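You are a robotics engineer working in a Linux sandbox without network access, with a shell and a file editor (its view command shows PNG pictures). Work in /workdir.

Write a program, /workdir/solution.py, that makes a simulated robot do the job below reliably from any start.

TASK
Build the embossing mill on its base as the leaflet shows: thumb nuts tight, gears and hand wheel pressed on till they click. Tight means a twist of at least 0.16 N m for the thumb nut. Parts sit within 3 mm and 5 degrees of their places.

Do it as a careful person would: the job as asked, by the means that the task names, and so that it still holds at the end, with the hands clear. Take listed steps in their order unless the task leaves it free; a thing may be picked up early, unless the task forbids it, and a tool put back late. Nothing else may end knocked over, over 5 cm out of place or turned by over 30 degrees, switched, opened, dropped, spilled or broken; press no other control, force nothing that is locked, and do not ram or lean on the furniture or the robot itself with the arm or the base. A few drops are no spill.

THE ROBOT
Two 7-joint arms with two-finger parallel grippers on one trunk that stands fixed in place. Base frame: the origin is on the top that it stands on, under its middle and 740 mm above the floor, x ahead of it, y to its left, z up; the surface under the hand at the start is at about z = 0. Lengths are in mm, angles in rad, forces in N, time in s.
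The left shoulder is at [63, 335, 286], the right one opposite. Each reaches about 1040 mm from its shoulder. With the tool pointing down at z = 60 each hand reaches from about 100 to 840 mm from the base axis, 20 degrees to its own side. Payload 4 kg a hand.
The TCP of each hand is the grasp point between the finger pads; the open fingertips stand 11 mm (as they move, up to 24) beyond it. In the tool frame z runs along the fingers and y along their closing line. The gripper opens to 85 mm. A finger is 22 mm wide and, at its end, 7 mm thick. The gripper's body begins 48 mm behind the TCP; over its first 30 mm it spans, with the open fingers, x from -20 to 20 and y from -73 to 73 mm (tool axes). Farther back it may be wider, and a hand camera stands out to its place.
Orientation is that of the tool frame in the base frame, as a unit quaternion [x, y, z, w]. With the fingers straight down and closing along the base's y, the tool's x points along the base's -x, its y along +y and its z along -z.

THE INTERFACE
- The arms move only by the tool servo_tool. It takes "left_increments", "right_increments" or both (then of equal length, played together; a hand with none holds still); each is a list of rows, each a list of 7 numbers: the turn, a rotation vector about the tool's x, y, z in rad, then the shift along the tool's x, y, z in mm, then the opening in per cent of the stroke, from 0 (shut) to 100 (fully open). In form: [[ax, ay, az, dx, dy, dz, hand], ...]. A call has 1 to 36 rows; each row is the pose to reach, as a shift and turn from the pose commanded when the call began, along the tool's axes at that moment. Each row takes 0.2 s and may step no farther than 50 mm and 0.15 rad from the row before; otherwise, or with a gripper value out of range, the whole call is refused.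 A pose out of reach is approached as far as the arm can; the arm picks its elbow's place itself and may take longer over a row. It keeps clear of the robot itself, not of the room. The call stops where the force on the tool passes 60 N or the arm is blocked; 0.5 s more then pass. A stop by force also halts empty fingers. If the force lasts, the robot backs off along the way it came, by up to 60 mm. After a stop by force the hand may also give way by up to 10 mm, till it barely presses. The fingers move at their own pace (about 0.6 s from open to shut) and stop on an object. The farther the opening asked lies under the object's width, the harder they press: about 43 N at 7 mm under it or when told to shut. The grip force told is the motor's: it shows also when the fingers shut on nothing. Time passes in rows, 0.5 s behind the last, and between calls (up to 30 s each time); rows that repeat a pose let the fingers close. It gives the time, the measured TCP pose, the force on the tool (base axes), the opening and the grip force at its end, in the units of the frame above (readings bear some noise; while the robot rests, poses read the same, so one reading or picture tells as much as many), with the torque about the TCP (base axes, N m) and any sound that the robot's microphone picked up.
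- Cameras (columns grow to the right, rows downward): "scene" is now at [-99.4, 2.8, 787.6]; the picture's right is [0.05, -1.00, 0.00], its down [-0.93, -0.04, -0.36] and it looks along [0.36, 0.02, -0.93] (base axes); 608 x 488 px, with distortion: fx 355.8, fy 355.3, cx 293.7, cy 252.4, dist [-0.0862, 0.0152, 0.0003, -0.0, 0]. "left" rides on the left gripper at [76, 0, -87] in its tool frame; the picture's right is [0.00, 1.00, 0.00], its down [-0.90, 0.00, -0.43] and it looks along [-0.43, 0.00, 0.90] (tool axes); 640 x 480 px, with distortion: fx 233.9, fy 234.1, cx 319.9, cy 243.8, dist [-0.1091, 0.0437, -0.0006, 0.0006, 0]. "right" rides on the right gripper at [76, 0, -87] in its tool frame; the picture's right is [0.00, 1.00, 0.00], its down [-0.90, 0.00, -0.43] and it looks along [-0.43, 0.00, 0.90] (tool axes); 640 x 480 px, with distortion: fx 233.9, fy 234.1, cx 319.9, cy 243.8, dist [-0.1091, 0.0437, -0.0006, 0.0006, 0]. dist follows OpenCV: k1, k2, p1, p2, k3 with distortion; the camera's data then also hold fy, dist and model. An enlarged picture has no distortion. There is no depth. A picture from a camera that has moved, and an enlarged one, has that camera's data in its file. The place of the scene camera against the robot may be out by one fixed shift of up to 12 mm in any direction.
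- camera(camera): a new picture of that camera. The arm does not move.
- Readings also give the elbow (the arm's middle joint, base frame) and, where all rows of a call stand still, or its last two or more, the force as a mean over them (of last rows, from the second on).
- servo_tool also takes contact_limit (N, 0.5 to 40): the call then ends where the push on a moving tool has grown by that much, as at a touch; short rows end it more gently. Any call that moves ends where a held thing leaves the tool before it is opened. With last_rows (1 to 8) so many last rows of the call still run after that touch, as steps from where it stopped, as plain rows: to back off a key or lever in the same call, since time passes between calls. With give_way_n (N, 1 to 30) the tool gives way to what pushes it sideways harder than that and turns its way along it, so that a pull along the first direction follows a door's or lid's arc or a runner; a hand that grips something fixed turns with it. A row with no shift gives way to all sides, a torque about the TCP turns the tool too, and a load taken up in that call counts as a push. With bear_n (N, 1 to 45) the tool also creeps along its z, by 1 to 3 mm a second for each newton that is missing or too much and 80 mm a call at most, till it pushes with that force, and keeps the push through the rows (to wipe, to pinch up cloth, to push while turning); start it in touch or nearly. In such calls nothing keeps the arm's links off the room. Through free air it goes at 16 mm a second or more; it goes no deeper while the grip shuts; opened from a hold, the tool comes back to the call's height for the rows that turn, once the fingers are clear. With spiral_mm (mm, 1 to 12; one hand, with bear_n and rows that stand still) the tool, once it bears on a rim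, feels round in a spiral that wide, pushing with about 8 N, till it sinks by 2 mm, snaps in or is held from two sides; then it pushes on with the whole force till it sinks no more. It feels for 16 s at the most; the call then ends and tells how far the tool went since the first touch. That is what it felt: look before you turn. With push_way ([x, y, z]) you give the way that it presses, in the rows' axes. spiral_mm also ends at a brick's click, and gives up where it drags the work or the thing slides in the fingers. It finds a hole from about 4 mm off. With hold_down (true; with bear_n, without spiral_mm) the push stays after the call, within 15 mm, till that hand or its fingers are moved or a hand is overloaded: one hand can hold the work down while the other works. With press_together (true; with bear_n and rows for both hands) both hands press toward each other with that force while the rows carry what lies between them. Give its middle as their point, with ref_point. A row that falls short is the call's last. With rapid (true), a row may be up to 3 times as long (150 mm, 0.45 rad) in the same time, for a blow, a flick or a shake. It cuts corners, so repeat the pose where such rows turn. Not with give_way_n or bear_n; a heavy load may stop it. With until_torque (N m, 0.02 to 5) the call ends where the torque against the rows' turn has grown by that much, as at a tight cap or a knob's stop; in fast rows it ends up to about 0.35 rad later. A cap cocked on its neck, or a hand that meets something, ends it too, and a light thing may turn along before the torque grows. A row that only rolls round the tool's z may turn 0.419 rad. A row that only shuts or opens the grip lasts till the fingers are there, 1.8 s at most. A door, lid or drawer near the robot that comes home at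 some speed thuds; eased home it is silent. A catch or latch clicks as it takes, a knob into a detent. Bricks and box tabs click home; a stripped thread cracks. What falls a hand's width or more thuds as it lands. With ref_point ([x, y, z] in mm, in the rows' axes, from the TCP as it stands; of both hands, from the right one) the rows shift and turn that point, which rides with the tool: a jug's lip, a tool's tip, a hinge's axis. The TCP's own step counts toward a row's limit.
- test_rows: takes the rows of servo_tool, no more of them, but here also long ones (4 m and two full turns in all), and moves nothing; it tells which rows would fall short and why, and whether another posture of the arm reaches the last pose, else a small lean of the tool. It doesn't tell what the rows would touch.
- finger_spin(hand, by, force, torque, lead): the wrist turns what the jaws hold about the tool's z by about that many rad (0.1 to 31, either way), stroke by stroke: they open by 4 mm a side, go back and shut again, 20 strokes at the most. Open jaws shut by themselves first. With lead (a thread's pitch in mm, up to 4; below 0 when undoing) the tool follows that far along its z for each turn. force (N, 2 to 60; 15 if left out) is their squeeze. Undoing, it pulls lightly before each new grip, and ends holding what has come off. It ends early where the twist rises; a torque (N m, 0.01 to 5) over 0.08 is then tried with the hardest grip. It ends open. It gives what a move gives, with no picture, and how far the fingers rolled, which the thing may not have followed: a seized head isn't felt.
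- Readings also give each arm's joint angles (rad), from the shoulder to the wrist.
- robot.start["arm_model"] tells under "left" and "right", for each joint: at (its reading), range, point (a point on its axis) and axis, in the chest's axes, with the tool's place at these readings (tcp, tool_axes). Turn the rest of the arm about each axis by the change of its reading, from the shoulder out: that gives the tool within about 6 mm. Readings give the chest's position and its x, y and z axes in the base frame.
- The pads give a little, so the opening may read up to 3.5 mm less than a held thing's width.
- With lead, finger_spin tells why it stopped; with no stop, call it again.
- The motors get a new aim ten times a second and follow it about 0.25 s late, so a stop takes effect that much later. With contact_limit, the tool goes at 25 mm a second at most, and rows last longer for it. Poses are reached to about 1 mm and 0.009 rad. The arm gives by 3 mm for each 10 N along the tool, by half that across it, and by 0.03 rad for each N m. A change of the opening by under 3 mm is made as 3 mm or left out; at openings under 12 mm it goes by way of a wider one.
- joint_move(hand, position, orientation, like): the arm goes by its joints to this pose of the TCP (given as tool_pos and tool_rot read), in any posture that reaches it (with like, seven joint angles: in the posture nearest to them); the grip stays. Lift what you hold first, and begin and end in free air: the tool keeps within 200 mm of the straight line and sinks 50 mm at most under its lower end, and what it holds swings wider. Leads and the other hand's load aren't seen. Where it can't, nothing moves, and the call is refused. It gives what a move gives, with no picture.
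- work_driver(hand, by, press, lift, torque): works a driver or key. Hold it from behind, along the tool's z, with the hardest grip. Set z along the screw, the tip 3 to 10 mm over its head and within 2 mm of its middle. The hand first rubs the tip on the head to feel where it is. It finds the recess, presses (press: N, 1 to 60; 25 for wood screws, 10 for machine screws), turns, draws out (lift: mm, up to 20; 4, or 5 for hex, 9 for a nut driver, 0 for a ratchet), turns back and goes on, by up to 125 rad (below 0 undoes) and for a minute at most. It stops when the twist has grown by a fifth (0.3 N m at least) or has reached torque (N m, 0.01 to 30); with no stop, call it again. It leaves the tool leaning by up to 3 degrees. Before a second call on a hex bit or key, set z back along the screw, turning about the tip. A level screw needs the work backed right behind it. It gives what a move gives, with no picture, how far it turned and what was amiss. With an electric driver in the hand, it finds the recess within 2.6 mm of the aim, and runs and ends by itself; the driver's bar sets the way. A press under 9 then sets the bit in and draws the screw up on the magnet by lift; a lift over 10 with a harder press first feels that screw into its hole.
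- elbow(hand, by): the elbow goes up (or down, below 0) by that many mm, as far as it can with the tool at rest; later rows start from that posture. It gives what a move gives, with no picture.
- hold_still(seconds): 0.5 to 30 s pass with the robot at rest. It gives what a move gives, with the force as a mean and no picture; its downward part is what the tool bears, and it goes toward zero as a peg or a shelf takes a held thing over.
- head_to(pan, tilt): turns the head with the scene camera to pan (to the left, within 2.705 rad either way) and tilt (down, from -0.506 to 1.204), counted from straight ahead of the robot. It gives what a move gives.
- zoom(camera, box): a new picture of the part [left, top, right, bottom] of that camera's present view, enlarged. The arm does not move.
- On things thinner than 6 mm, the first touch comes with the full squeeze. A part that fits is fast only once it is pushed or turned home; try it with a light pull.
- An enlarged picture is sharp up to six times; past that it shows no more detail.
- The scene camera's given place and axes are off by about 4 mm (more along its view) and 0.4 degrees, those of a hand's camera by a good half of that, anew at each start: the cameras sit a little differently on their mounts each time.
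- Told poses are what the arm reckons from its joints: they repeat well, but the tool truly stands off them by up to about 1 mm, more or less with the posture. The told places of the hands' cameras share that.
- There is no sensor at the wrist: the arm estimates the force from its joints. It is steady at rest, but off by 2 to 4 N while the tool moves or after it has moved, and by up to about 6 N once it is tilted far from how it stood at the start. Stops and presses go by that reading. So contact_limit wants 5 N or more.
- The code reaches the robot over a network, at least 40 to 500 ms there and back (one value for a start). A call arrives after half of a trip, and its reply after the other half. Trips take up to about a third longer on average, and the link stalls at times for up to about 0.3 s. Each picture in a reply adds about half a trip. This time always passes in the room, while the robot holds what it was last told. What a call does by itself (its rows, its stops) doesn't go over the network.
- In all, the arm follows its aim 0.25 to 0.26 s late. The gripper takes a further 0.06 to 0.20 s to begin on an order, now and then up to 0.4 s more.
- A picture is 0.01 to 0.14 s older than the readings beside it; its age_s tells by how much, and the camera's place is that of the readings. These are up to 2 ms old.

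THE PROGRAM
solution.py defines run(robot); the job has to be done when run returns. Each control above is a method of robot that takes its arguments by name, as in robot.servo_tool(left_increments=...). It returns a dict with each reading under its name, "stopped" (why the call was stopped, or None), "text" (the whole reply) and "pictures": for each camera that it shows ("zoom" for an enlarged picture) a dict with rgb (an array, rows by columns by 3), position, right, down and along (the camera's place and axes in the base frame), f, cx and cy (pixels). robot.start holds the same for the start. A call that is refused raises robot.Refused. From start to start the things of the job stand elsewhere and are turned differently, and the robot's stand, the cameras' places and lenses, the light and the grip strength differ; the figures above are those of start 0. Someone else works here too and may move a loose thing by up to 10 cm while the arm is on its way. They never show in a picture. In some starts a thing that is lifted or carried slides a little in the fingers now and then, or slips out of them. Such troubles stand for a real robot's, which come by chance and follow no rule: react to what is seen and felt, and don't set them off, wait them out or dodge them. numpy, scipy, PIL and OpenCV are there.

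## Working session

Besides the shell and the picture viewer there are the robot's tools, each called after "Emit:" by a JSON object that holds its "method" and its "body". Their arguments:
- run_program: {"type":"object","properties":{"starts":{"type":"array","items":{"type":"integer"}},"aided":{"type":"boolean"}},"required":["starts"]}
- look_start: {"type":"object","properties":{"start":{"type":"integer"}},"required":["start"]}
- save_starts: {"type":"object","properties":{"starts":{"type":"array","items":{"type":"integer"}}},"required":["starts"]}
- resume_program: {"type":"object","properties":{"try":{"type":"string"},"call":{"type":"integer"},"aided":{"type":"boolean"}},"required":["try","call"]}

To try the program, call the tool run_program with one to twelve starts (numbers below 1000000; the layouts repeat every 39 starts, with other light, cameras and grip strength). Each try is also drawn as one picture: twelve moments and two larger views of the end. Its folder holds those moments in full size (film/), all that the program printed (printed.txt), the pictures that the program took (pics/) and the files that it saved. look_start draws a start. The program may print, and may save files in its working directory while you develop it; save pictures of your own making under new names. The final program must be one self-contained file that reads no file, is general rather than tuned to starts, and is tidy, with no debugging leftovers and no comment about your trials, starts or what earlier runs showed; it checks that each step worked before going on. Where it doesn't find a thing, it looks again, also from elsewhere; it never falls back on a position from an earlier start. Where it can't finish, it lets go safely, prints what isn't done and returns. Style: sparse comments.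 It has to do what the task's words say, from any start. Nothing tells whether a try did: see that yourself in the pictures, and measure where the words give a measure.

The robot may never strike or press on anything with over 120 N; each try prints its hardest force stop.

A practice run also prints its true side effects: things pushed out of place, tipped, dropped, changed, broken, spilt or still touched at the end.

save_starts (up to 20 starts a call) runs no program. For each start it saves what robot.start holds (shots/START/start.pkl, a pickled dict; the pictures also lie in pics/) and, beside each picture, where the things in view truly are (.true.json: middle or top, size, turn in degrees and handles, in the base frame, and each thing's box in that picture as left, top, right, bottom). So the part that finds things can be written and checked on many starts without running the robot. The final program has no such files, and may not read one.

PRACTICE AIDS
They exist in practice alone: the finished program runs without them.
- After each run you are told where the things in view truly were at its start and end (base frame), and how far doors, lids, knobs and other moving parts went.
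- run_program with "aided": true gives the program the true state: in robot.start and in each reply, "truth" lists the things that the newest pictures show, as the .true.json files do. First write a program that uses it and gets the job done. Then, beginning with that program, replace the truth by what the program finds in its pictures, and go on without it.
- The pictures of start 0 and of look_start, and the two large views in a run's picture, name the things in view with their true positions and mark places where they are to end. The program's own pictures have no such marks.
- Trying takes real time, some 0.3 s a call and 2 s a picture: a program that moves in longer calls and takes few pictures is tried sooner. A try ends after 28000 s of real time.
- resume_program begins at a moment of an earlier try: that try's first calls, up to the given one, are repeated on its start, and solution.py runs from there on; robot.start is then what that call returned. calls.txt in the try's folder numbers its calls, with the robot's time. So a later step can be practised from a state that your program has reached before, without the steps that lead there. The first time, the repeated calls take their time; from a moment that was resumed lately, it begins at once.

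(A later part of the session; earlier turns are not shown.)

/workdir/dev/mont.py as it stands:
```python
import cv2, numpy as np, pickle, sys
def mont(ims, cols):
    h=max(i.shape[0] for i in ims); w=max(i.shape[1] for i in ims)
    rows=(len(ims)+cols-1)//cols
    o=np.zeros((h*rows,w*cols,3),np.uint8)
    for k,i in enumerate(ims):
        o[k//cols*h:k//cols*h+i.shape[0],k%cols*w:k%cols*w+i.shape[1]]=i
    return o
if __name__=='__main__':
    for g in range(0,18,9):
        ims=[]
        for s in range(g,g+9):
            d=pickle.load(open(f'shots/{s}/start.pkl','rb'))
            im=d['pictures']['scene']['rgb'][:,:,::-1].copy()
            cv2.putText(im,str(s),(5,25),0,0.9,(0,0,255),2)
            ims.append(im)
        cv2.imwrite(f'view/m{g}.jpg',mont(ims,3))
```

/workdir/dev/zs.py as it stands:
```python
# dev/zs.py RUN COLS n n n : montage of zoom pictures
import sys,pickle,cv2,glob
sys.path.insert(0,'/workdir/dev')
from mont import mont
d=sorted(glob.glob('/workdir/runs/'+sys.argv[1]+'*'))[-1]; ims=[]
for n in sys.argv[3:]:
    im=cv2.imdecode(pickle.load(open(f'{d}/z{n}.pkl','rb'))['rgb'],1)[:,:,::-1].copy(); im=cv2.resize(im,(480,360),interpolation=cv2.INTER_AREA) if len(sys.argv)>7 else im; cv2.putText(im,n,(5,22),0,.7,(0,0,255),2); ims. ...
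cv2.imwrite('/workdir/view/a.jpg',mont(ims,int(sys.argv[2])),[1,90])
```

```bash
cd /workdir; dev/l 026 1000 200 | grep -E 'TWIST|spin|rolled' | cut -d']' -f2- | cut -c1-150;  dev/l 026 1000 200 | awk '/yellow/,0' | grep -v 'text: *$' | grep -v 'joints allow' | grep -v -E 'update|pressed' | cut -c1-190
```

```text
 TWIST q7 1.916 M [-0.03 0.11 0.05] 48.6 None
 TWIST q7 1.916 M [-0.01 0.12 0.05] 48.7 None
 TWIST q7 1.918 M [0.05 0.15 0.21] 48.6 None
 TWIST q7 1.92 M [0.03 0.13 0.24] 48.6 None
 TWIST q7 1.927 M [-0.02 0.09 0.31] 48.7 None
 TWIST q7 1.927 M [-0.02 0.08 0.29] 48.4 None
 TWIST q7 1.934 M [0.07 0.06 0.29] 48.8 None
 TWIST q7 1.939 M [0. 0.02 0.37] 48.7 None
 TWIST q7 1.939 M [ 0.04 -0.01 0.32] 48.3 None
 TWIST q7 1.946 M [0.1 0.02 0.35] 49.5 None
 TWIST q7 1.955 M [-0.04 0.12 0.47] 48.9 None
 TWIST q7 1.955 M [-0.04 0.1 0.45] 48.8 None
 TWIST q7 1.962 M [-0.09 0.15 0.47] 48.9 None
 TWIST q7 1.96 M [-0.07 0.19 0.22] 48.5 None
 TWIST q7 1.96 M [-0.07 0.16 0.22] 49.1 None
 TWIST q7 1.958 M [-0.09 0.19 -0.04] 48.9 None
 TWIST q7 1.958 M [-0.1 0.19 -0.07] 48.2 None
 TWIST q7 1.951 M [-0.19 0.06 -0.1 ] 48.4 None
 TWIST q7 1.951 M [-0.2 0.07 -0.09] 48.8 None
 TWIST q7 1.944 M [-0.22 -0.02 -0.11] 48.6 None
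 TWIST q7 1.939 M [-0.18 -0.05 -0.15] 48.5 None
 TWIST q7 1.937 M [-0.18 -0.04 -0.15] 48.6 None
 TWIST q7 1.932 M [-0.13 0.05 -0.23] 48.4 None
 TWIST q7 1.925 M [-0.21 0.08 -0.23] 48.7 None
 TWIST q7 1.923 M [-0.17 0.08 -0.2 ] 49.2 None
 TWIST q7 1.916 M [-0.12 0.11 -0.16] 48.7 None
 TWIST q7 1.915 M [-0.1 0.13 -0.16] 49.1 None
 TWIST q7 1.908 M [-0.18 0.12 -0.24] 48.6 None
 TWIST q7 1.906 M [-0.14 0.12 -0.2 ] 49.1 None
 TWIST q7 1.901 M [-0.17 0.01 -0.29] 48.8 None
 TWIST q7 1.894 M [-0.11 -0.05 -0.19] 48.8 None
 TWIST q7 1.892 M [-0.08 -0.07 -0.14] 48.9 None
 TWIST q7 1.887 M [-0.08 0.02 -0.21] 48.2 None
 TWIST q7 1.885 M [-0.18 0.01 -0.17] 48.9 None
 TWIST q7 1.878 M [-0.23 0.02 -0.15] 49.4 None
 TWIST q7 1.876 M [-0.24 0.02 -0.1 ] 48.6 None
 TWIST q7 1.871 M [-0.3 0.06 -0.15] 48.3 None
 TWIST q7 1.871 M [-0.31 0.1 -0.13] 48.7 None
 TWIST q7 1.857 M [-0.18 0.13 -0.24] 49.0 None
 TWIST q7 1.85 M [-0.15 0.19 -0.31] 49.2 None
 TWIST q7 1.848 M [-0.15 0.17 -0.33] 48.7 None
 finger_spin left 0 {'by': 6.283185307179586, 'lead': 1.25, 'torque': 0.24} [268.0, 80.0, 156.4] gap 38.1 F [1.2, 0.5, -0.7] err [ 0. 0. 0. 0. 0. -0.]
 text: fingers rolled: 0.017 | strokes: 2 | stopped: the twist at the wrist rose to the torque asked for
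 finger_spin left 0 {'by': 6.283185307179586, 'lead': 1.25, 'torque': 0.24} [268.0, 80.0, 156.4] gap 38.1 F [0.4, 0.5, -0.8] err [ 0. 0. 0. -0. 0. -0.
 text: fingers rolled: 0.017 | strokes: 2 | stopped: the twist at the wrist rose to the torque asked for
[299 725s r98] choose ('yellow gear', 'right', 2.71, 'grasp', ([ 3.47, 0. , 25.65, -179.31, 0. , 15.72]), 'tilt', 10, 'open', 56.4, 'rel', 0.0, ([ 0., -83., 94.])) (10.5s)
[300 740s r107] sv left 21 {} [526.3, 328.0, 794.5] gap 38.1 F [2.2, 2.9, 2.0] err [-0. -0.2 0.3 0.2 -0.2 -0.1] 
[301 745s r113] sv right 22 {} [249.0, -216.9, 111.8] gap 56.4 F [0.6, 0.8, 0.3] err [ 0. 0. 0. -0. 0. 0.] 
[302 745s r119] choose ('yellow gear', 'right', 1.61, 'grasp', ([ 3.46, 0. , 25.65, -179.32, 0. , 15.66]), 'tilt', 10, 'open', 56.4, 'rel', 0.0, ([ 0., -83., 94.])) (4.4s)
[303 752s r125] sv right 2 {} [247.8, -218.5, 42.4] gap 56.4 F [1.2, 0.1, 0.4] err [ 0.1 -0.7 -0.1 0. 0.2 -0.2] 
[304 753s r126] sv right 1 {'cl': 9} [248.4, -217.8, 26.2] gap 56.4 F [0.8, 0.6, 0.0] err [ 0.7 -0.8 -0.6 0.2 0.2 -0.3] 
[305 754s r128] sv right 1 {'cl': 40} [248.2, -217.9, 26.1] gap 38.4 F [1.5, 0.7, 0.4] err [ 0.5 -0.9 -0.7 0.1 0.3 0.2] 
[306 760s r139] sv right 27 {} [300.3, -120.6, 96.0] gap 38.4 F [4.2, 1.4, 4.0] err [-0.1 -0.3 -0.6 0. -0.2 -0. ] 
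[307 760s r139] sight_load 0.91 moved [ 0.24 0.4 -1.16] [-0.14 -0.07 -0.19] at [ 0.12 0.4 18.82]
[308 760s r141] sight_seat (([ 0.38, -0.03, 0.74, -0.05, 0.19, -0.03]), 'part', ([-0.47, 0.06, 20.87, -0.14, -0.37, 0.74])) (1.4s)
[309 762s r143] sv right 2 {} [301.4, -116.0, 96.4] gap 38.4 F [4.1, 1.1, 4.0] err [ 0.4 -0.6 -0.1 -0.1 -0. 0.1] 
[310 763s r165] sv right 5 {'cl': 8} [301.1, -99.8, 95.2] gap 38.4 F [2.9, 2.4, 3.3] err [ 0.6 -0.7 -0.8 -0.2 0.1 -0.2] 
[310 763s r165] advance (True, (0, 5, 4, 8), 'part', ([ 0.21, -0.75, 0.07, -0.14, -0.22, -0.11])) (22.2s)
[311 764s r173] sv right 1 {'cl': 40} [301.2, -99.8, 95.2] gap 45.3 F [3.9, 2.4, 3.6] err [ 0.7 -0.7 -0.8 -0.2 0.1 -0.2] 
[312 765s r174] sv right 2 {} [301.0, -120.3, 95.4] gap 45.3 F [4.7, 3.1, 3.3] err [ 0.4 -0.2 -0.6 -0.3 0. -0.2] 
[313 766s r176] sv right 2 {} [292.9, -123.1, 92.6] gap 45.3 F [6.3, 1.5, 3.2] err [ 0.6 -0.8 0.1 -0.2 0.1 -0.3] 
[314 768s r177] sv right 1 {'cl': 40} [292.9, -123.1, 92.6] gap 16.1 F [6.3, 1.5, 3.2] err [ 0.6 -0.8 0.1 -0.2 0.1 -0.3] 
[315 769s r178] sv right 2 {'cl': 7} [291.9, -113.9, 91.6] gap 16.1 F [5.2, 1.2, 4.1] err [-0.2 -0.1 -0.3 -0.1 0.2 -0.3] 
[316 770s r187] sv right 3 {'bear_n': 24, 'push_way': ([ 0.17, -0. , 0.99])} [293.0, -107.9, 90.9] gap 16.7 F [1.5, -21.2, 8.0] err [0. 0. 0. 0. 0. 0.] 
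[317 771s r208] sv right 3 {'bear_n': 35, 'push_way': ([ 0.17, -0. , 0.99])} [293.1, -106.6, 90.9] gap 14.9 F [0.1, -34.1, 8.8] err [ 0. 0. 0. -0. -0. -0.] HEARD snap
[317 771s r208] text:  heard: snap
[318 773s r223] sv right 2 {'cl': 40} [292.2, -108.7, 91.9] gap 16.1 F [3.9, 2.8, 3.0] err [ 0. 0. 0. 0. -0. 0.] STOP stopped in row 2 (right hand): the held thing left the tool; the command
[318 773s r223] text:  stopped in row 2 (right hand): the held thing left the tool; the commanded pose is now the measured one
[318 773s r223] =====
[318 773s r234] choose ('blue gear', 'right', 3.25, 'grasp', ([ -0.9 , -3.34, 25.66, -104.61, 136.33, 9.14]), 'tilt', 10, 'open', 56.4, 'rel', 0.0, ([ 0., -83., 54.])) (10.6s)
[319 790s r253] sv right 32 {} [331.0, -130.9, 110.6] gap 56.1 F [1.3, 1.5, -0.1] err [ 0.1 -0.3 -0.2 0.2 0.2 0. ] 
[320 790s r266] choose ('blue gear', 'right', 2.77, 'grasp', ([ -0.89, -3.33, 25.65, -104.62, 136.34, 9.12]), 'tilt', 10, 'open', 56.4, 'rel', 0.0, ([ 0., -83., 54.])) (11.4s)
[321 803s r278] sv right 2 {} [328.2, -130.9, 41.6] gap 56.1 F [0.9, 1.9, -0.2] err [-0.6 -0.8 -0.5 0.1 -0. -0.1] 
[322 804s r280] sv right 1 {'cl': 9} [328.8, -129.5, 26.8] gap 56.1 F [1.4, 1.3, 0.4] err [-0.5 -0.1 0.3 0. -0.2 -0.2] 
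[323 806s r283] sv right 1 {'cl': 40} [328.9, -129.5, 26.9] gap 38.1 F [0.5, 0.7, 0.6] err [-0.4 -0.1 0.4 0.1 0.3 -0.2] 
[324 813s r299] sv right 31 {} [297.5, -139.4, 56.8] gap 38.1 F [3.6, 2.3, 2.8] err [-0.5 -0.3 -0.4 0.2 0.1 0.1] 
[325 813s r300] sight_load 0.94 moved [-0.61 -0.91 -0.5 ] [-0.16 -0.07 -1.11] at [-0.58 -0.79 19.45]
[326 813s r301] sight_seat (([-0.51, 0.25, -0.82, 0.05, -0.07, 0.06]), 'part', ([-0.68, -1.7 , 40.66, -0.03, 0.45, 1.25])) (1.4s)
[327 814s r303] sv right 2 {} [298.1, -132.9, 58.9] gap 38.1 F [3.8, 2.1, 3.1] err [-0.4 -0.4 0. 0.2 -0.3 -0.1] 
[328 816s r328] sv right 9 {'cl': 8} [298.2, -99.0, 57.9] gap 38.1 F [4.5, 1.9, 2.3] err [-0.3 -0.7 -0.3 -0.2 -0.1 -0.1] 
[328 816s r328] advance (True, (0, 5, 4, 8), 'part', ([ 0.11, -0.7 , 0.28, -0.42, -0.07, -0.15])) (24.5s)
[329 818s r337] sv right 1 {'cl': 40} [298.4, -97.9, 57.7] gap 45.0 F [4.3, 2.8, 2.7] err [-0.1 0.4 -0.5 -0.2 -0.1 -0.3] 
[330 819s r338] sv right 2 {} [298.2, -137.4, 58.2] gap 45.0 F [4.5, 2.6, 2.1] err [-0.4 -0.3 0.1 -0.2 -0.1 -0.3] 
[331 820s r339] sv right 1 {} [294.3, -132.6, 48.2] gap 45.0 F [4.2, 2.3, 3.9] err [-0.2 -0.1 -0.2 -0.1 -0.1 -0.2] 
[332 821s r341] sv right 1 {'cl': 40} [294.3, -132.6, 48.4] gap 23.9 F [4.2, 2.3, 3.9] err [-0.2 -0.1 0. -0.2 -0.1 -0.3] 
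[333 822s r342] sv right 4 {'cl': 7} [293.7, -113.0, 48.1] gap 23.9 F [5.0, 2.4, 2.1] err [-0.5 -0.3 -0.3 -0.2 -0. -0.2] 
[334 824s r353] sv right 3 {'bear_n': 24, 'push_way': ([ 0.18, -0. , 0.98])} [294.7, -107.2, 48.0] gap 24.8 F [1.2, -22.4, 4.1] err [ 0. 0. 0. -0. -0. -0.] 
[335 825s r373] sv right 3 {'bear_n': 35, 'push_way': ([ 0.18, -0. , 0.98])} [294.3, -106.5, 48.4] gap 23.6 F [0.3, -34.0, 8.8] err [0. 0. 0. 0. 0. 0.] HEARD snap
[335 825s r373] text:  heard: snap
[336 827s r389] sv right 2 {'cl': 40} [294.0, -116.9, 48.4] gap 23.9 F [4.5, 3.3, 3.3] err [ 0. 0. 0. 0. -0. -0.] STOP stopped in row 1 (right hand): the held thing left the tool; the comman
[336 827s r389] text:  stopped in row 1 (right hand): the held thing left the tool; the commanded pose is now the measured one
[336 827s r389] =====
[336 827s r389] Traceback (most recent call last):
 File "solution.py", line 1790, in run
 exec(open('/workdir/dev/exp.py').read(), globals())
 ~~~~^^^^^^^^^^^^^^^^^^^^^^^^^^^^^^^^^^^^^^^^^^^^^^^
 File "<string>", line 15, in <module>
 File "solution.py", line 1662, in fit
 plan, seat = self.approach(kind, seats)
 ~~~~~~~~~~~~~^^^^^^^^^^^^^
 File "solution.py", line 1590, in approach
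 self.search(kind)
 ~~~~~~~~~~~^^^^^^
 File "solution.py", line 1551, in search
 arm.park()
 ~~~~~~~~^^
 File "solution.py", line 1152, in park
 self.travel(goal)
 ~~~~~~~~~~~^^^^^^
 File "solution.py", line 1142, in travel
 self.play(self.route(goal, then, opening or self.gap), opening, settle=2)
 ~~~~~~~~~~^^^^^^^^^^^^^^^^^^^^^^^^^^^^^^^^^
 File "solution.py", line 1138, in route
 raise Trouble(f'the {self.side} arm has no free way')
<run_path>.Trouble: the right arm has no free way
```

```bash
cd /workdir
dev/l 023_start12 1000 200 | awk '/===== 12/,0' | grep -v 'text:' | cut -c1-200 | head -40; echo; dev/l 023_start20 1000 200 | awk '/===== 2/,0' | grep -v 'text: *$' | cut -c1-190 | head -70
```

```text
[220 469s r917] ===== 12 pressure pad
[220 469s r917] choose ('pressure pad', 'left', 3.98, 'grasp', ([ 9.75, 0. , 26.48, -166.3 , 0. , 68.88]), 'tilt', 45, 'open', (36.0), 'rel', 0.0, ([ 0., 70., 112.])) (0.2s)
[221 475s r923] sv right 22 {} [524.1, -327.7, 795.6] gap 27.3 F [0.8, 2.5, -0.6] err [-0.9 -0.7 0.2 -0.1 0.1 -0.1] 
[222 481s r930] sv left 27 {} [79.1, 441.7, 110.9] gap 37.4 F [3.0, -1.5, -0.7] err [ 1.2 -1.3 -0.5 0.1 0.2 0.2] 
[223 481s r931] update 9 [('pressure pad', 71.6, 435.8, 3.5, 48, 1.84)]
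[223 481s r931] choose ('pressure pad', 'left', 4.05, 'grasp', ([ 13.68, -0. , 28.64, 174.25, 0. , -45.12]), 'tilt', 29, 'open', (36.0), 'rel', 0.0, ([ 0., 70., 112.])) (0.1s)
[224 483s r934] sv left 4 {} [80.8, 445.7, 41.5] gap 37.4 F [1.3, -0.5, -0.2] err [ 0.9 -1.4 -0. -0.1 0.4 0.3] 
[225 484s r935] sv left 1 {'cl': 9} [80.4, 446.7, 28.1] gap 37.4 F [1.2, -0.9, 1.3] err [ 0.5 -0.6 -0.1 -0.2 0. 0.5] 
[226 485s r937] sv left 1 {'cl': 40} [80.8, 446.4, 28.1] gap 19.9 F [0.8, -1.0, 1.2] err [ 0.9 -0.9 -0.1 0. 0.1 0.1] 
[226 485s r937] PRINT the left arm has no free way; trying again
[227 486s r938] sv left 1 {'cl': 40} [80.8, 446.4, 28.1] gap 27.3 F [0.8, -1.1, 0.8] err [ 0.9 -0.9 -0.1 0. 0.1 0.1] 
[228 487s r940] sv left 3 {} [81.1, 446.4, 97.8] gap 27.3 F [0.6, -1.7, -1.2] err [ 1.2 -1. -0.4 0.1 0.1 0. ] 
[229 489s r942] sv left 6 {} [104.1, 495.2, 226.7] gap 85.0 F [1.4, -1.4, -1.5] err [ 0.9 -0.8 0. 0. 0. 0.1] 
[230 489s r943] update 9 [('pressure pad', 72.0, 439.3, 3.9, 48, 1.33)]
[230 489s r943] choose ('pressure pad', 'left', 5.5, 'grasp', ([ 6.56, -0. , 28.21, -0. , -151. , -0. ]), 'tilt', 29, 'open', (36.0), 'rel', 0.0, ([ 0., 70., 112.])) (0.2s)
[230 489s r945] PRINT the left arm has no free way; trying another way
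[230 489s r945] choose ('pressure pad', 'left', 7.0, 'grasp', ([ 6.56, -0. , 28.21, -0. , -151. , -0. ]), 'tilt', 29, 'open', (36.0), 'rel', 0.0, ([ 0., 70., 112.])) (0.2s)
[230 489s r947] PRINT the left arm has no free way; trying another way
[230 489s r947] choose ('pressure pad', 'left', 8.5, 'grasp', ([ 6.56, -0. , 28.21, -0. , -151. , -0. ]), 'tilt', 29, 'open', (36.0), 'rel', 0.0, ([ 0., 70., 112.])) (0.2s)
[230 489s r949] PRINT the left arm has no free way; trying another way
[230 489s r949] choose ('pressure pad', 'left', 10.0, 'grasp', ([ 6.56, -0. , 28.21, -0. , -151. , -0. ]), 'tilt', 29, 'open', (36.0), 'rel', 0.0, ([ 0., 70., 112.])) (0.2s)
[230 489s r951] PRINT the left arm has no free way; trying another way
[230 489s r951] choose ('pressure pad', 'left', 11.5, 'grasp', ([ 6.56, -0. , 28.21, -0. , -151. , -0. ]), 'tilt', 29, 'open', (36.0), 'rel', 0.0, ([ 0., 70., 112.])) (0.2s)
[230 489s r953] PRINT the left arm has no free way; trying another way
[230 489s r953] choose ('pressure pad', 'left', 13.0, 'grasp', ([ 6.56, -0. , 28.21, -0. , -151. , -0. ]), 'tilt', 29, 'open', (36.0), 'rel', 0.0, ([ 0., 70., 112.])) (0.2s)
[230 489s r955] PRINT the left arm has no free way; trying another way
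[230 489s r955] choose ('pressure pad', 'left', 14.5, 'grasp', ([ 6.56, -0. , 28.21, -0. , -151. , -0. ]), 'tilt', 29, 'open', (36.0), 'rel', 0.0, ([ 0., 70., 112.])) (0.2s)
[230 489s r957] PRINT the left arm has no free way; trying another way
[230 489s r957] choose ('pressure pad', 'left', 16.0, 'grasp', ([ 6.56, -0. , 28.21, -0. , -151. , -0. ]), 'tilt', 29, 'open', (36.0), 'rel', 0.0, ([ 0., 70., 112.])) (0.2s)
[230 489s r959] PRINT the left arm has no free way; trying another way
[230 489s r959] choose ('pressure pad', 'left', 17.5, 'grasp', ([ 6.56, -0. , 28.21, -0. , -151. , -0. ]), 'tilt', 29, 'open', (36.0), 'rel', 0.0, ([ 0., 70., 112.])) (0.2s)
[230 489s r961] PRINT the left arm has no free way; trying another way
[230 489s r961] choose ('pressure pad', 'left', 19.0, 'grasp', ([ 6.56, -0. , 28.21, -0. , -151. , -0. ]), 'tilt', 29, 'open', (36.0), 'rel', 0.0, ([ 0., 70., 112.])) (0.2s)
[230 489s r963] PRINT the left arm has no free way; trying another way
[230 489s r963] choose ('pressure pad', 'left', 20.5, 'grasp', ([ 6.56, -0. , 28.21, -0. , -151. , -0. ]), 'tilt', 29, 'open', (36.0), 'rel', 0.0, ([ 0., 70., 112.])) (0.2s)
[230 489s r964] PRINT the left arm has no free way; trying another way
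[230 489s r965] choose ('pressure pad', 'left', 22.0, 'grasp', ([ 6.56, -0. , 28.21, -0. , -151. , -0. ]), 'tilt', 29, 'open', (36.0), 'rel', 0.0, ([ 0., 70., 112.])) (0.2s)
[230 489s r966] PRINT the left arm has no free way; trying another way
[230 489s r967] choose ('pressure pad', 'left', 23.5, 'grasp', ([ 6.56, -0. , 28.21, -0. , -151. , -0. ]), 'tilt', 29, 'open', (36.0), 'rel', 0.0, ([ 0., 70., 112.])) (0.2s)
[230 489s r968] PRINT the left arm has no free way; trying another way

[51 127s r211] ===== 2 feed table
[52 133s r216] sv left 22 {} [525.9, 328.3, 795.6] gap 60.9 F [-3.2, -0.4, -1.4] err [-0.3 0.2 0.2 -0.1 0. -0.1] 
[58 133s r243] update 17 [('hand wheel', 437.9, -372.8, 20.0, 62, 1.77), ('blue gear', 332.4, -172.7, 6.0, 21, 1.71), ('black bearing', 328.6, 331.4, 8.9, 65, 1.71), ('pressure pad', 134.1, 
[58 133s r243] choose ('feed table', 'left', 1.82, 'grasp', ([ 0. , 0. , 55.63, 127.28, 127.28, -0. ]), 'tilt', 0, 'open', (70.0), 'rel', 0.0, ([-50., 0., 14.])) (0.1s)
[59 163s r264] sv left 32 {} [487.0, 245.6, 140.0] gap 69.9 F [-0.7, -1.9, 0.5] err [ 0.1 -0.1 -0.3 0.1 0. -0.1] 
[60 163s r267] update 16 []
[61 163s r272] update 16 [('black bearing', 327.2, 331.5, 8.3, 65, 1.7), ('patterned roller', 486.0, 84.1, 21.2, -6, 1.02)]
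[62 173s r277] sv left 19 {} [524.1, 330.3, 794.6] gap 69.9 F [-1.8, -0.8, -1.0] err [-0.5 0.2 -0.3 -0.2 0.3 0. ] 
[68 173s r300] update 17 [('hand wheel', 437.8, -372.8, 20.0, 62, 1.77), ('blue gear', 332.4, -172.6, 6.0, 21, 1.71), ('pressure pad', 134.1, 217.2, 3.9, 92, 1.71), ('black bearing', 328.6, 
[68 173s r301] choose ('feed table', 'left', 1.83, 'grasp', ([ 0. , -0. , 55.63, -127.28, -127.28, -0. ]), 'tilt', 0, 'open', (70.0), 'rel', 0.0, ([-50., 0., 14.])) (0.1s)
[69 200s r322] sv left 19 {} [489.7, 246.4, 140.0] gap 69.9 F [0.1, -1.0, 0.3] err [-0.3 -0.6 -0.6 -0. 0.1 -0. ] 
[70 200s r326] update 16 []
[71 200s r331] update 16 [('black bearing', 327.5, 331.6, 8.4, 65, 1.7), ('patterned roller', 486.1, 84.1, 21.0, -6, 1.0)]
[72 210s r339] sv left 19 {} [523.2, 328.8, 795.3] gap 69.9 F [-3.3, -1.0, -0.7] err [-0.6 -0.4 -0.1 -0. 0.1 0.1] 
[78 210s r366] update 17 [('hand wheel', 437.9, -372.8, 20.0, 62, 1.77), ('blue gear', 332.4, -172.7, 6.0, 21, 1.72), ('black bearing', 328.6, 331.4, 8.9, 65, 1.71), ('pressure pad', 134.1, 
[78 210s r366] choose ('feed table', 'left', 2.0, 'grasp', ([ 0. , -0. , 55.63, -127.27, -127.27, -0.02]), 'tilt', 0, 'open', (70.0), 'rel', 0.0, ([-50., 0., 14.])) (0.1s)
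[79 236s r391] sv left 19 {} [484.1, 244.8, 140.6] gap 69.9 F [-1.2, 0.1, -0.1] err [-0.3 0.2 -0.1 -0.3 0.1 0. ] 
[80 236s r394] update 16 []
[81 236s r400] update 17 [('black bearing', 327.3, 331.6, 8.3, 65, 1.72), ('feed table', 499.1, 236.0, 27.1, 167, 0.86)]
[81 236s r400] choose ('feed table', 'left', 0.9, 'grasp', ([ 0. , -0. , 55.63, -127.27, -127.27, -0.01]), 'tilt', 0, 'open', (70.0), 'rel', 0.0, ([-50., 0., 14.])) (0.1s)
[82 243s r405] sv left 3 {} [499.1, 236.5, 78.6] gap 69.9 F [0.0, -1.4, 0.1] err [-0.4 0.4 -0.5 -0.1 0.1 0.3] 
[83 245s r407] sv left 1 {'cl': 9} [499.3, 235.9, 55.8] gap 69.9 F [-0.4, -0.7, 0.6] err [-0.2 0.2 0.1 0.2 0.2 0.2] 
[84 246s r408] sv left 1 {'cl': 40} [499.3, 235.9, 55.6] gap 44.7 F [-0.5, -0.6, 0.6] err [-0.2 0.2 -0.1 0.2 0.2 0.2] 
[84 246s r408] PRINT the fingers did not close on the feed table; trying again
[85 250s r412] sv left 2 {'cl': 20} [499.6, 236.0, 125.9] gap 69.9 F [-0.4, -0.9, -1.2] err [0.3 0.1 0.2 0.1 0.1 0.2] 
[86 251s r414] sv left 5 {} [498.4, 234.5, 237.2] gap 84.7 F [-0.9, -0.9, 0.0] err [ 0. -0.2 0.1 -0.2 0.1 -0.1] 
[87 251s r417] update 16 []
[88 251s r424] update 16 [('black bearing', 327.3, 332.0, 8.0, 65, 1.71), ('plain roller', 413.2, 82.2, 21.2, -5, 1.3), ('patterned roller', 484.4, 83.3, 21.5, -3, 1.24)]
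[89 261s r432] sv left 16 {} [524.1, 327.1, 795.0] gap 84.7 F [-3.0, -1.2, -1.2] err [-0.2 -0.2 0.1 -0.2 -0.1 0.1] 
[95 261s r457] update 17 [('hand wheel', 437.9, -372.8, 20.0, 62, 1.77), ('blue gear', 332.4, -172.6, 6.0, 21, 1.71), ('black bearing', 329.1, 331.9, 7.9, 65, 1.71), ('pressure pad', 134.1, 
[95 261s r457] choose ('feed table', 'left', 2.07, 'grasp', ([ -0. , -0. , 55.63, -127.27, 127.27, 0.02]), 'tilt', 0, 'open', (70.0), 'rel', 0.0, ([-50., 0., 14.])) (0.1s)
[96 289s r485] sv left 27 {} [482.3, 246.0, 140.2] gap 69.9 F [-0.8, -1.4, -0.1] err [-0.2 -0.1 -0.2 -0.1 0. -0.2] 
[97 289s r488] update 17 [('feed table', 499.6, 237.5, 26.9, 167, 0.97)]
[97 289s r488] choose ('feed table', 'left', 0.78, 'grasp', ([ -0. , 0. , 55.64, 127.26, -127.26, 0.04]), 'tilt', 0, 'open', (70.0), 'rel', 0.0, ([-50., 0., 14.])) (0.1s)
[98 292s r492] sv left 3 {} [500.3, 237.4, 78.3] gap 69.9 F [-1.0, -0.9, -0.3] err [ 0.5 -0.4 -0.7 0. 0.1 0.2] 
[99 294s r493] sv left 1 {'cl': 9} [499.1, 237.8, 55.7] gap 69.9 F [-0.1, -1.4, 0.1] err [-0.1 -0.1 -0.1 0.2 0. 0.1] 
[100 295s r495] sv left 1 {'cl': 40} [499.1, 238.0, 55.6] gap 44.7 F [0.0, -1.3, 0.1] err [-0.1 0.1 -0.2 0.2 0. 0.1] 
[100 295s r495] PRINT the fingers did not close on the feed table; trying again
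[101 298s r499] sv left 2 {'cl': 20} [499.1, 237.9, 125.7] gap 69.9 F [-0.2, -0.7, -0.4] err [-0.1 -0.2 -0.1 0.1 -0.1 0.1] 
[102 300s r501] sv left 5 {} [500.5, 238.8, 237.4] gap 84.7 F [-0.4, 0.1, 0.3] err [ 0.2 -0.4 0.1 -0.2 0. -0.1] 
[103 300s r504] update 17 [('feed table', 504.6, 234.5, 28.1, 167, 1.01), ('thumb nut', 502.1, 133.0, 9.0, 0, 0.87)]
[103 300s r506] choose ('feed table', 'right', 2.18, 'grasp', ([ -0. , 1.91, 62.37, 122.06, -122.06, 10.67]), 'tilt', 10, 'open', (70.0), 'rel', 1.1, ([-50., 0., 14.])) (1.5s)
[104 308s r514] sv left 16 {} [524.1, 326.5, 794.9] gap 84.7 F [-2.3, -0.8, -1.1] err [-0.4 -0.3 -0.2 -0.1 0.2 -0.1] 
[105 315s r522] sv right 29 {} [503.2, 232.6, 148.1] gap 69.9 F [1.1, 0.8, -0.9] err [-1.6 1.2 0.9 0.4 0.1 0. ] 
[106 315s r525] update 16 [('thumb nut', 503.2, 135.2, 9.0, 0, 0.87)]
[107 315s r530] update 16 [('black bearing', 328.6, 332.5, 8.5, 65, 1.74), ('patterned roller', 486.7, 82.8, 21.4, -6, 1.06), ('plain roller', 414.0, 83.4, 21.0, -5, 0.85)]
[108 325s r539] sv right 24 {} [526.0, -326.5, 796.6] gap 69.9 F [3.6, -0.2, 0.7] err [ 0.9 -0.9 -0.9 0.2 0.2 0.1] 
[114 325s r567] update 17 [('hand wheel', 437.9, -372.9, 20.0, 62, 1.77), ('blue gear', 332.4, -172.6, 6.0, 21, 1.72), ('black bearing', 328.6, 331.4, 8.9, 65, 1.71), ('pressure pad', 134.1,
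[114 325s r569] choose ('feed table', 'right', 2.29, 'grasp', ([ -0. , 1.92, 62.37, 122.05, -122.05, 10.68]), 'tilt', 10, 'open', (70.0), 'rel', 1.1, ([-50., 0., 14.])) (1.9s)
[115 355s r598] sv right 24 {} [486.9, 242.6, 146.6] gap 69.9 F [0.2, 0.5, -0.1] err [-1.3 1. 0.8 0.2 0.4 -0.1] 
[116 355s r601] update 17 [('feed table', 502.0, 242.8, 28.3, 167, 0.98)]
[116 355s r601] choose ('feed table', 'right', 1.16, 'grasp', ([ 0. , 1.91, 62.37, 122.05, -122.05, 10.67]), 'tilt', 10, 'open', (70.0), 'rel', 1.1, ([-50., 0., 14.])) (0.2s)
[117 359s r604] sv right 3 {} [502.6, 241.6, 82.5] gap 70.5 F [1.1, 0.4, 0.2] err [-0.8 1.9 1.3 0.2 0.4 0.2] 
[118 360s r606] sv right 1 {'cl': 9} [501.0, 240.9, 62.7] gap 69.9 F [1.3, 0.3, 0.1] err [-1.5 1.9 0.8 0. 0.3 0.1] 
[119 361s r607] sv right 1 {'cl': 40} [501.0, 240.9, 63.0] gap 45.2 F [1.4, 0.3, 0.2] err [-1.5 1.9 1.1 0. 0.3 0.1] 
[119 361s r607] PRINT the fingers did not close on the feed table; trying again
[120 365s r611] sv right 2 {'cl': 20} [501.1, 240.1, 133.6] gap 69.9 F [0.0, 0.8, -0.7] err [-1. 1. 1.7 0.1 0.3 0.1] 
[121 369s r616] sv right 17 {} [433.2, 241.5, 227.6] gap 85.3 F [1.8, 0.9, -1.4] err [-0.7 0.5 1.6 0.2 0.2 -0.1] 
[122 369s r619] update 16 []
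[123 369s r626] update 16 [('black bearing', 328.8, 332.4, 8.4, 65, 1.57), ('patterned roller', 487.4, 85.8, 20.5, -6, 1.16), ('plain roller', 414.4, 81.2, 21.0, -5, 1.16)]
[124 381s r635] sv right 22 {} [525.5, -327.8, 794.8] gap 85.3 F [3.1, -0.3, 0.4] err [ 0.5 -1.4 -1.1 0.3 0.3 0.1] 
[130 381s r660] update 17 [('hand wheel', 437.9, -372.9, 20.0, 62, 1.78), ('blue gear', 332.4, -172.7, 6.0, 21, 1.71), ('black bearing', 328.6, 331.4, 8.9, 65, 1.7), ('pressure pad', 134.1, 
[130 381s r662] choose ('feed table', 'right', 2.4, 'grasp', ([ 0. , 1.92, 62.37, 122.05, 122.05, -10.68]), 'tilt', 10, 'open', (70.0), 'rel', 0.0, ([-50., 0., 14.])) (1.7s)
[131 411s r689] sv right 34 {} [488.3, 242.9, 146.8] gap 70.5 F [0.4, 0.8, -0.5] err [-0.6 1.1 1. 0.2 0.4 -0.1] 
[132 411s r692] update 16 []
[133 411s r698] update 16 [('black bearing', 328.3, 331.8, 8.4, 65, 1.7)]
[134 422s r706] sv right 24 {} [522.9, -328.7, 794.6] gap 70.5 F [3.3, 0.5, 0.1] err [ 0.7 -1.5 -1.4 0.1 0.4 0. ] 
[140 422s r731] update 17 [('hand wheel', 437.8, -372.9, 20.0, 62, 1.77), ('blue gear', 332.4, -172.6, 6.0, 21, 1.72), ('black bearing', 328.6, 331.4, 8.9, 65, 1.71), ('pressure pad', 134.1,
[140 422s r733] choose ('feed table', 'right', 2.4, 'grasp', ([ 0. , 1.92, 62.37, 122.05, 122.05, -10.68]), 'tilt', 10, 'open', (70.0), 'rel', 0.0, ([-50., 0., 14.])) (1.8s)
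[141 450s r755] sv right 24 {} [488.2, 244.5, 148.5] gap 69.9 F [1.1, 0.6, -0.3] err [-1.3 1.2 1.2 0.1 -0.1 -0. ] 
```

```bash
cd /workdir && dev/l 023_start20 1000 200 | awk '/===== 1 /,/===== 2/' | grep -v 'text: *$' | grep -v update | cut -c1-170 | head -40; python3 dev/zs.py 023_start20 3 60 87 97
```

```text
[28 56s r115] ===== 1 feed table
[28 56s r115] choose ('feed table', 'left', 1.13, 'grasp', ([ -0. , 0. , 55.64, 127.26, 127.26, -0.04]), 'tilt', 0, 'open', (70.0), 'rel', 0.0, ([-50., 0., 14.])) (0.2s)
[29 84s r139] sv left 33 {} [441.6, 267.5, 140.5] gap 70.5 F [-0.9, -0.4, 0.1] err [ 0.9 1. -0.1 -0.1 -0.4 -0. ] 
[30 84s r141] choose ('feed table', 'left', 0.03, 'grasp', ([ 0. , 0.01, 55.64, 127.24, 127.24, -0.08]), 'tilt', 0, 'open', (70.0), 'rel', 0.0, ([-50., 0., 14.])) (0.2s)
[31 87s r144] sv left 2 {} [439.4, 269.5, 78.0] gap 70.5 F [-0.9, -1.2, -0.7] err [ 1.2 1.3 -0.3 0. -0. -0. ] 
[32 89s r147] sv left 1 {'cl': 9} [439.6, 268.7, 54.2] gap 70.5 F [-1.4, -0.3, 0.0] err [ 1.2 1. -0.4 0.2 0. -0.1] 
[33 90s r148] sv left 1 {'cl': 40} [439.8, 268.7, 54.1] gap 45.2 F [-1.3, -0.5, 0.0] err [ 1.4 1. -0.5 0.3 -0.1 -0.1] 
[33 90s r148] PRINT the fingers did not close on the feed table; trying again
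[34 94s r152] sv left 2 {'cl': 20} [439.8, 269.2, 124.3] gap 70.5 F [-1.7, -0.4, 0.0] err [ 1.3 1.1 -0.3 0.3 -0.1 -0.1] 
[35 96s r154] sv left 5 {} [439.0, 267.2, 237.3] gap 85.3 F [-0.2, -0.1, -0.4] err [ 0.7 0.2 -0.3 0.2 0. 0.1] 
[37 96s r162] choose ('feed table', 'left', 0.79, 'grasp', ([ -0. , -0. , 55.64, -127.25, 127.25, 0.06]), 'tilt', 0, 'open', (70.0), 'rel', 0.0, ([50., 0., 14.])) (0.2s)
[38 106s r171] sv left 21 {} [600.3, 450.8, 140.7] gap 70.5 F [0.5, -1.6, 0.8] err [ 1.1 0.8 0.3 0. 0. -0.2] 
[39 106s r174] choose ('feed table', 'left', 0.06, 'grasp', ([ -0. , 0. , 55.63, 127.28, -127.28, 0.01]), 'tilt', 0, 'open', (70.0), 'rel', 0.0, ([50., 0., 14.])) (0.1s)
[40 108s r176] sv left 2 {} [600.1, 450.2, 79.1] gap 70.5 F [0.3, 0.7, 1.1] err [ 2. 1. 0.3 -0.1 -0. -0.3] 
[41 110s r178] sv left 1 {'cl': 9} [598.8, 449.8, 54.9] gap 70.5 F [-1.5, 0.4, 1.8] err [ 1.6 0.7 -0.1 0.2 0.1 0.2] 
[42 112s r181] sv left 1 {'cl': 40} [598.7, 449.7, 55.0] gap 53.6 F [-1.4, 0.7, 4.4] err [ 1.5 0.6 -0. 0.1 0.1 0.2] 
[43 116s r191] sv left 20 {} [344.9, 111.9, 98.2] gap 53.6 F [-1.2, -0.5, -1.7] err [ 0.8 1.6 -0.9 0.1 0.2 -0.2] 
[44 116s r192] sight_load 0.73 moved [-1.3 -0.23 -1.98] [-0.01 -2.17 -0.32] at [-1.3 -0.23 26.15]
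[45 116s r193] sight_seat (([ 0.21, 0.23, 0.13, 0.01, -0.15, 0.02]), 'part', ([-2.32, -0.62, 30.43, -2.17, 0.25, -0.06])) (1.4s)
[46 118s r195] sv left 2 {} [347.7, 109.8, 91.7] gap 53.6 F [-0.8, -0.7, -1.5] err [ 1.4 0.9 -1. 0.1 -0.4 -0. ] 
[47 119s r198] sv left 7 {'cl': 8} [347.1, 110.7, 90.1] gap 53.6 F [-0.2, -0.1, 0.1] err [ 0. 0. 0. 0. 0. -0.] STOP stopped in row 2 (left hand): CONTACT
[48 124s r207] sv left 3 {'bear_n': 9, 'push_way': ([-0.04, -0. , 1. ]), 'spiral_mm': 3} [348.1, 108.3, 68.8] gap 53.6 F [-0.9, -0.7, 0.0] err [ 0. 0. 0. -0. 0. 0.] STOP 
[48 124s r207] text:  the left tool went since the first touch: [0.7, -2.3, -21.1] | stopped in row 3 (left hand): it sank and bears again, or is held from two sides; the
[48 124s r207] pressed 21.3 moment [-0.15 -0.26 0.32]
[48 124s r207] advance (True, (0.4, 4.5, 4, 8), 'part', ([ 1. , -3.91, 1.01, -1.84, 0.08, 0.34])) (11.5s)
[48 124s r207] advance (True, (0.4, 4.5, 45, 15), 'part', ([ 1. , -3.91, 1.01, -1.84, 0.08, 0.34])) (0.0s)
[49 126s r209] sv left 1 {'cl': 40} [348.1, 108.2, 68.8] gap 60.9 F [-0.9, -0.8, 0.4] err [ 0. -0.1 0. -0. 0. 0. ] 
[50 127s r210] sv left 2 {} [347.9, 107.9, 96.3] gap 60.9 F [0.1, -0.3, 0.2] err [-0.2 -0.4 -0.5 -0.1 -0.1 -0. ] 
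[51 127s r211] offset ('feed table', 0.85, ([ 0.64, -1. , -0.85, 0.15, 0.24, 0.01])) (1.1s)
[51 127s r211] CKPT p1 call 51
[51 127s r211] ===== 2 feed table
```

View /workdir/view/a.jpg

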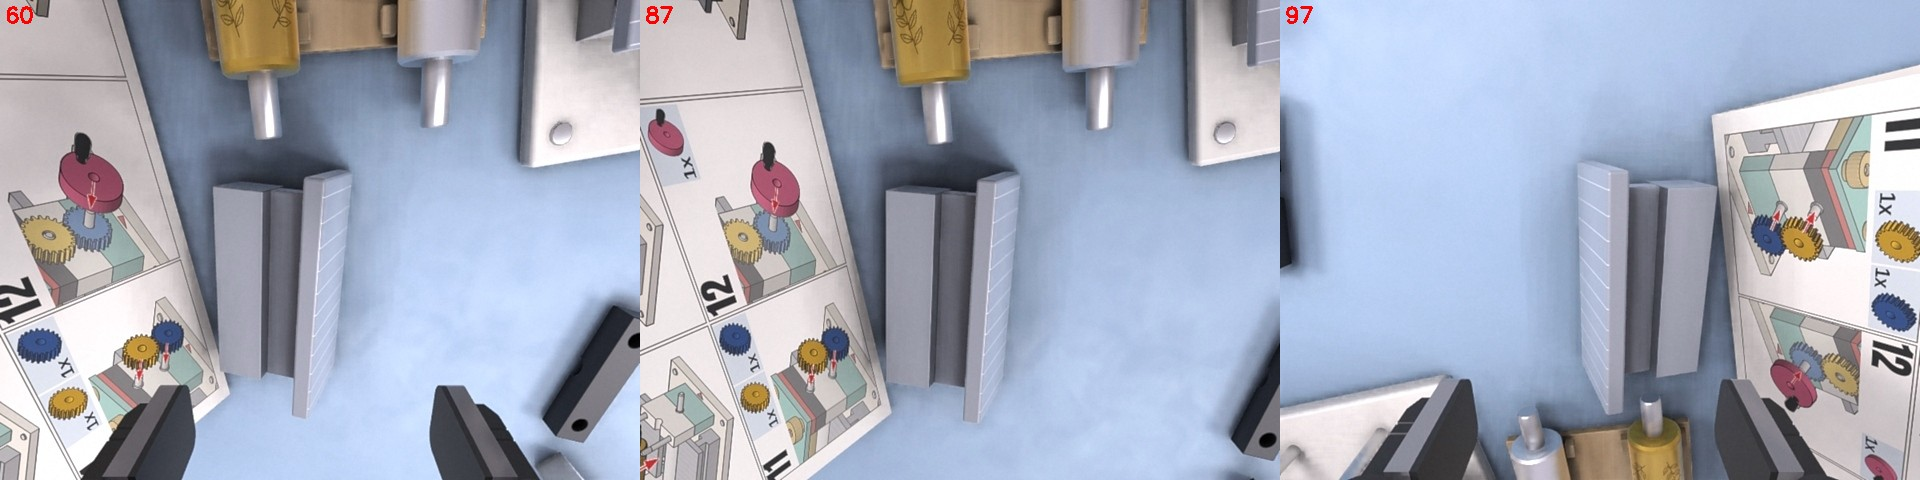

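```bash
cd /workdir && dev/l 023_start20 1000 400 | awk '/===== 1 /,/===== 2/' | grep update | head -3; python3 dev/zs.py 023_start20 3 30 36 37; grep -E '^\[(2[0-9]|1[0-9]) ' runs/023_start20/log.txt | grep -E 'update|mill' | cut -c1-900
```

```text
[30 84s r141] update 18 [('feed table', 439.6, 269.0, 26.2, 179, 1.57)]
[36 96s r156] update 17 []
[37 96s r162] update 17 [('black bearing', 328.0, 331.3, 8.6, 65, 1.73), ('black bearing', 214.3, 246.8, 8.6, 26, 1.63), ('patterned roller', 485.2, 83.9, 21.5, -3, 1.06), ('plain roller', 413.7, 81.1, 21.1, -6, 1.05)]
[28 56s r115] update 18 [('hand wheel', 437.8, -372.8, 20.0, 62, 1.77), ('blue gear', 332.4, -172.7, 6.0, 21, 1.72), ('black bearing', 328.6, 331.4, 8.9, 65, 1.71), ('pressure pad', 134.1, 217.2, 3.9, 92, 1.7), ('thumb nut', 397.1, -69.1, 9.0, 0, 1.68), ('side cheek', 155.0, 107.8, 19.9, 113, 1.67), ('thumb nut', 193.9, -212.5, 9.0, 0, 1.67), ('thumb nut', 238.1, -144.3, 9.0, 0, 1.66), ('yellow gear', 296.5, -63.6, 6.0, 8, 1.64), ('thumb nut', 191.0, -257.6, 9.0, 0, 1.64), ('black bearing', 215.4, 247.6, 8.9, 26, 1.64), ('feed table', 599.5, 450.8, 27.5, 125, 1.63), ('feed table', 439.6, 269.2, 27.3, 180, 1.59), ('top bridge', 455.4, -232.3, 15.8, 84, 1.56), ('white bearing', 367.3, 562.4, 19.9, 113, 1.39), ('white bearing', 326.2, 436.3, 19.9, 123, 1.36), ('plain roller', 414.3, 83.7, 21.3, -6, 1.2), ('patterned roller', 486.9, 86.4, 21.4, -6, 1.12)]
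[28 56s r115] mill [296.66 109.97   0.06  -0.02   0.05  -0.04] bench [-348.84 -597.9   448.95  601.63] corr [array([ 1.47,  1.04,  4.29, -0.11,  0.22, -0.08]), array([ 0.1 ,  1.36,  1.24, -0.22, -0.05, -0.22]), array([ 7.56,  3.5 , -5.44,  0.71, -0.  ,  0.04])]
```

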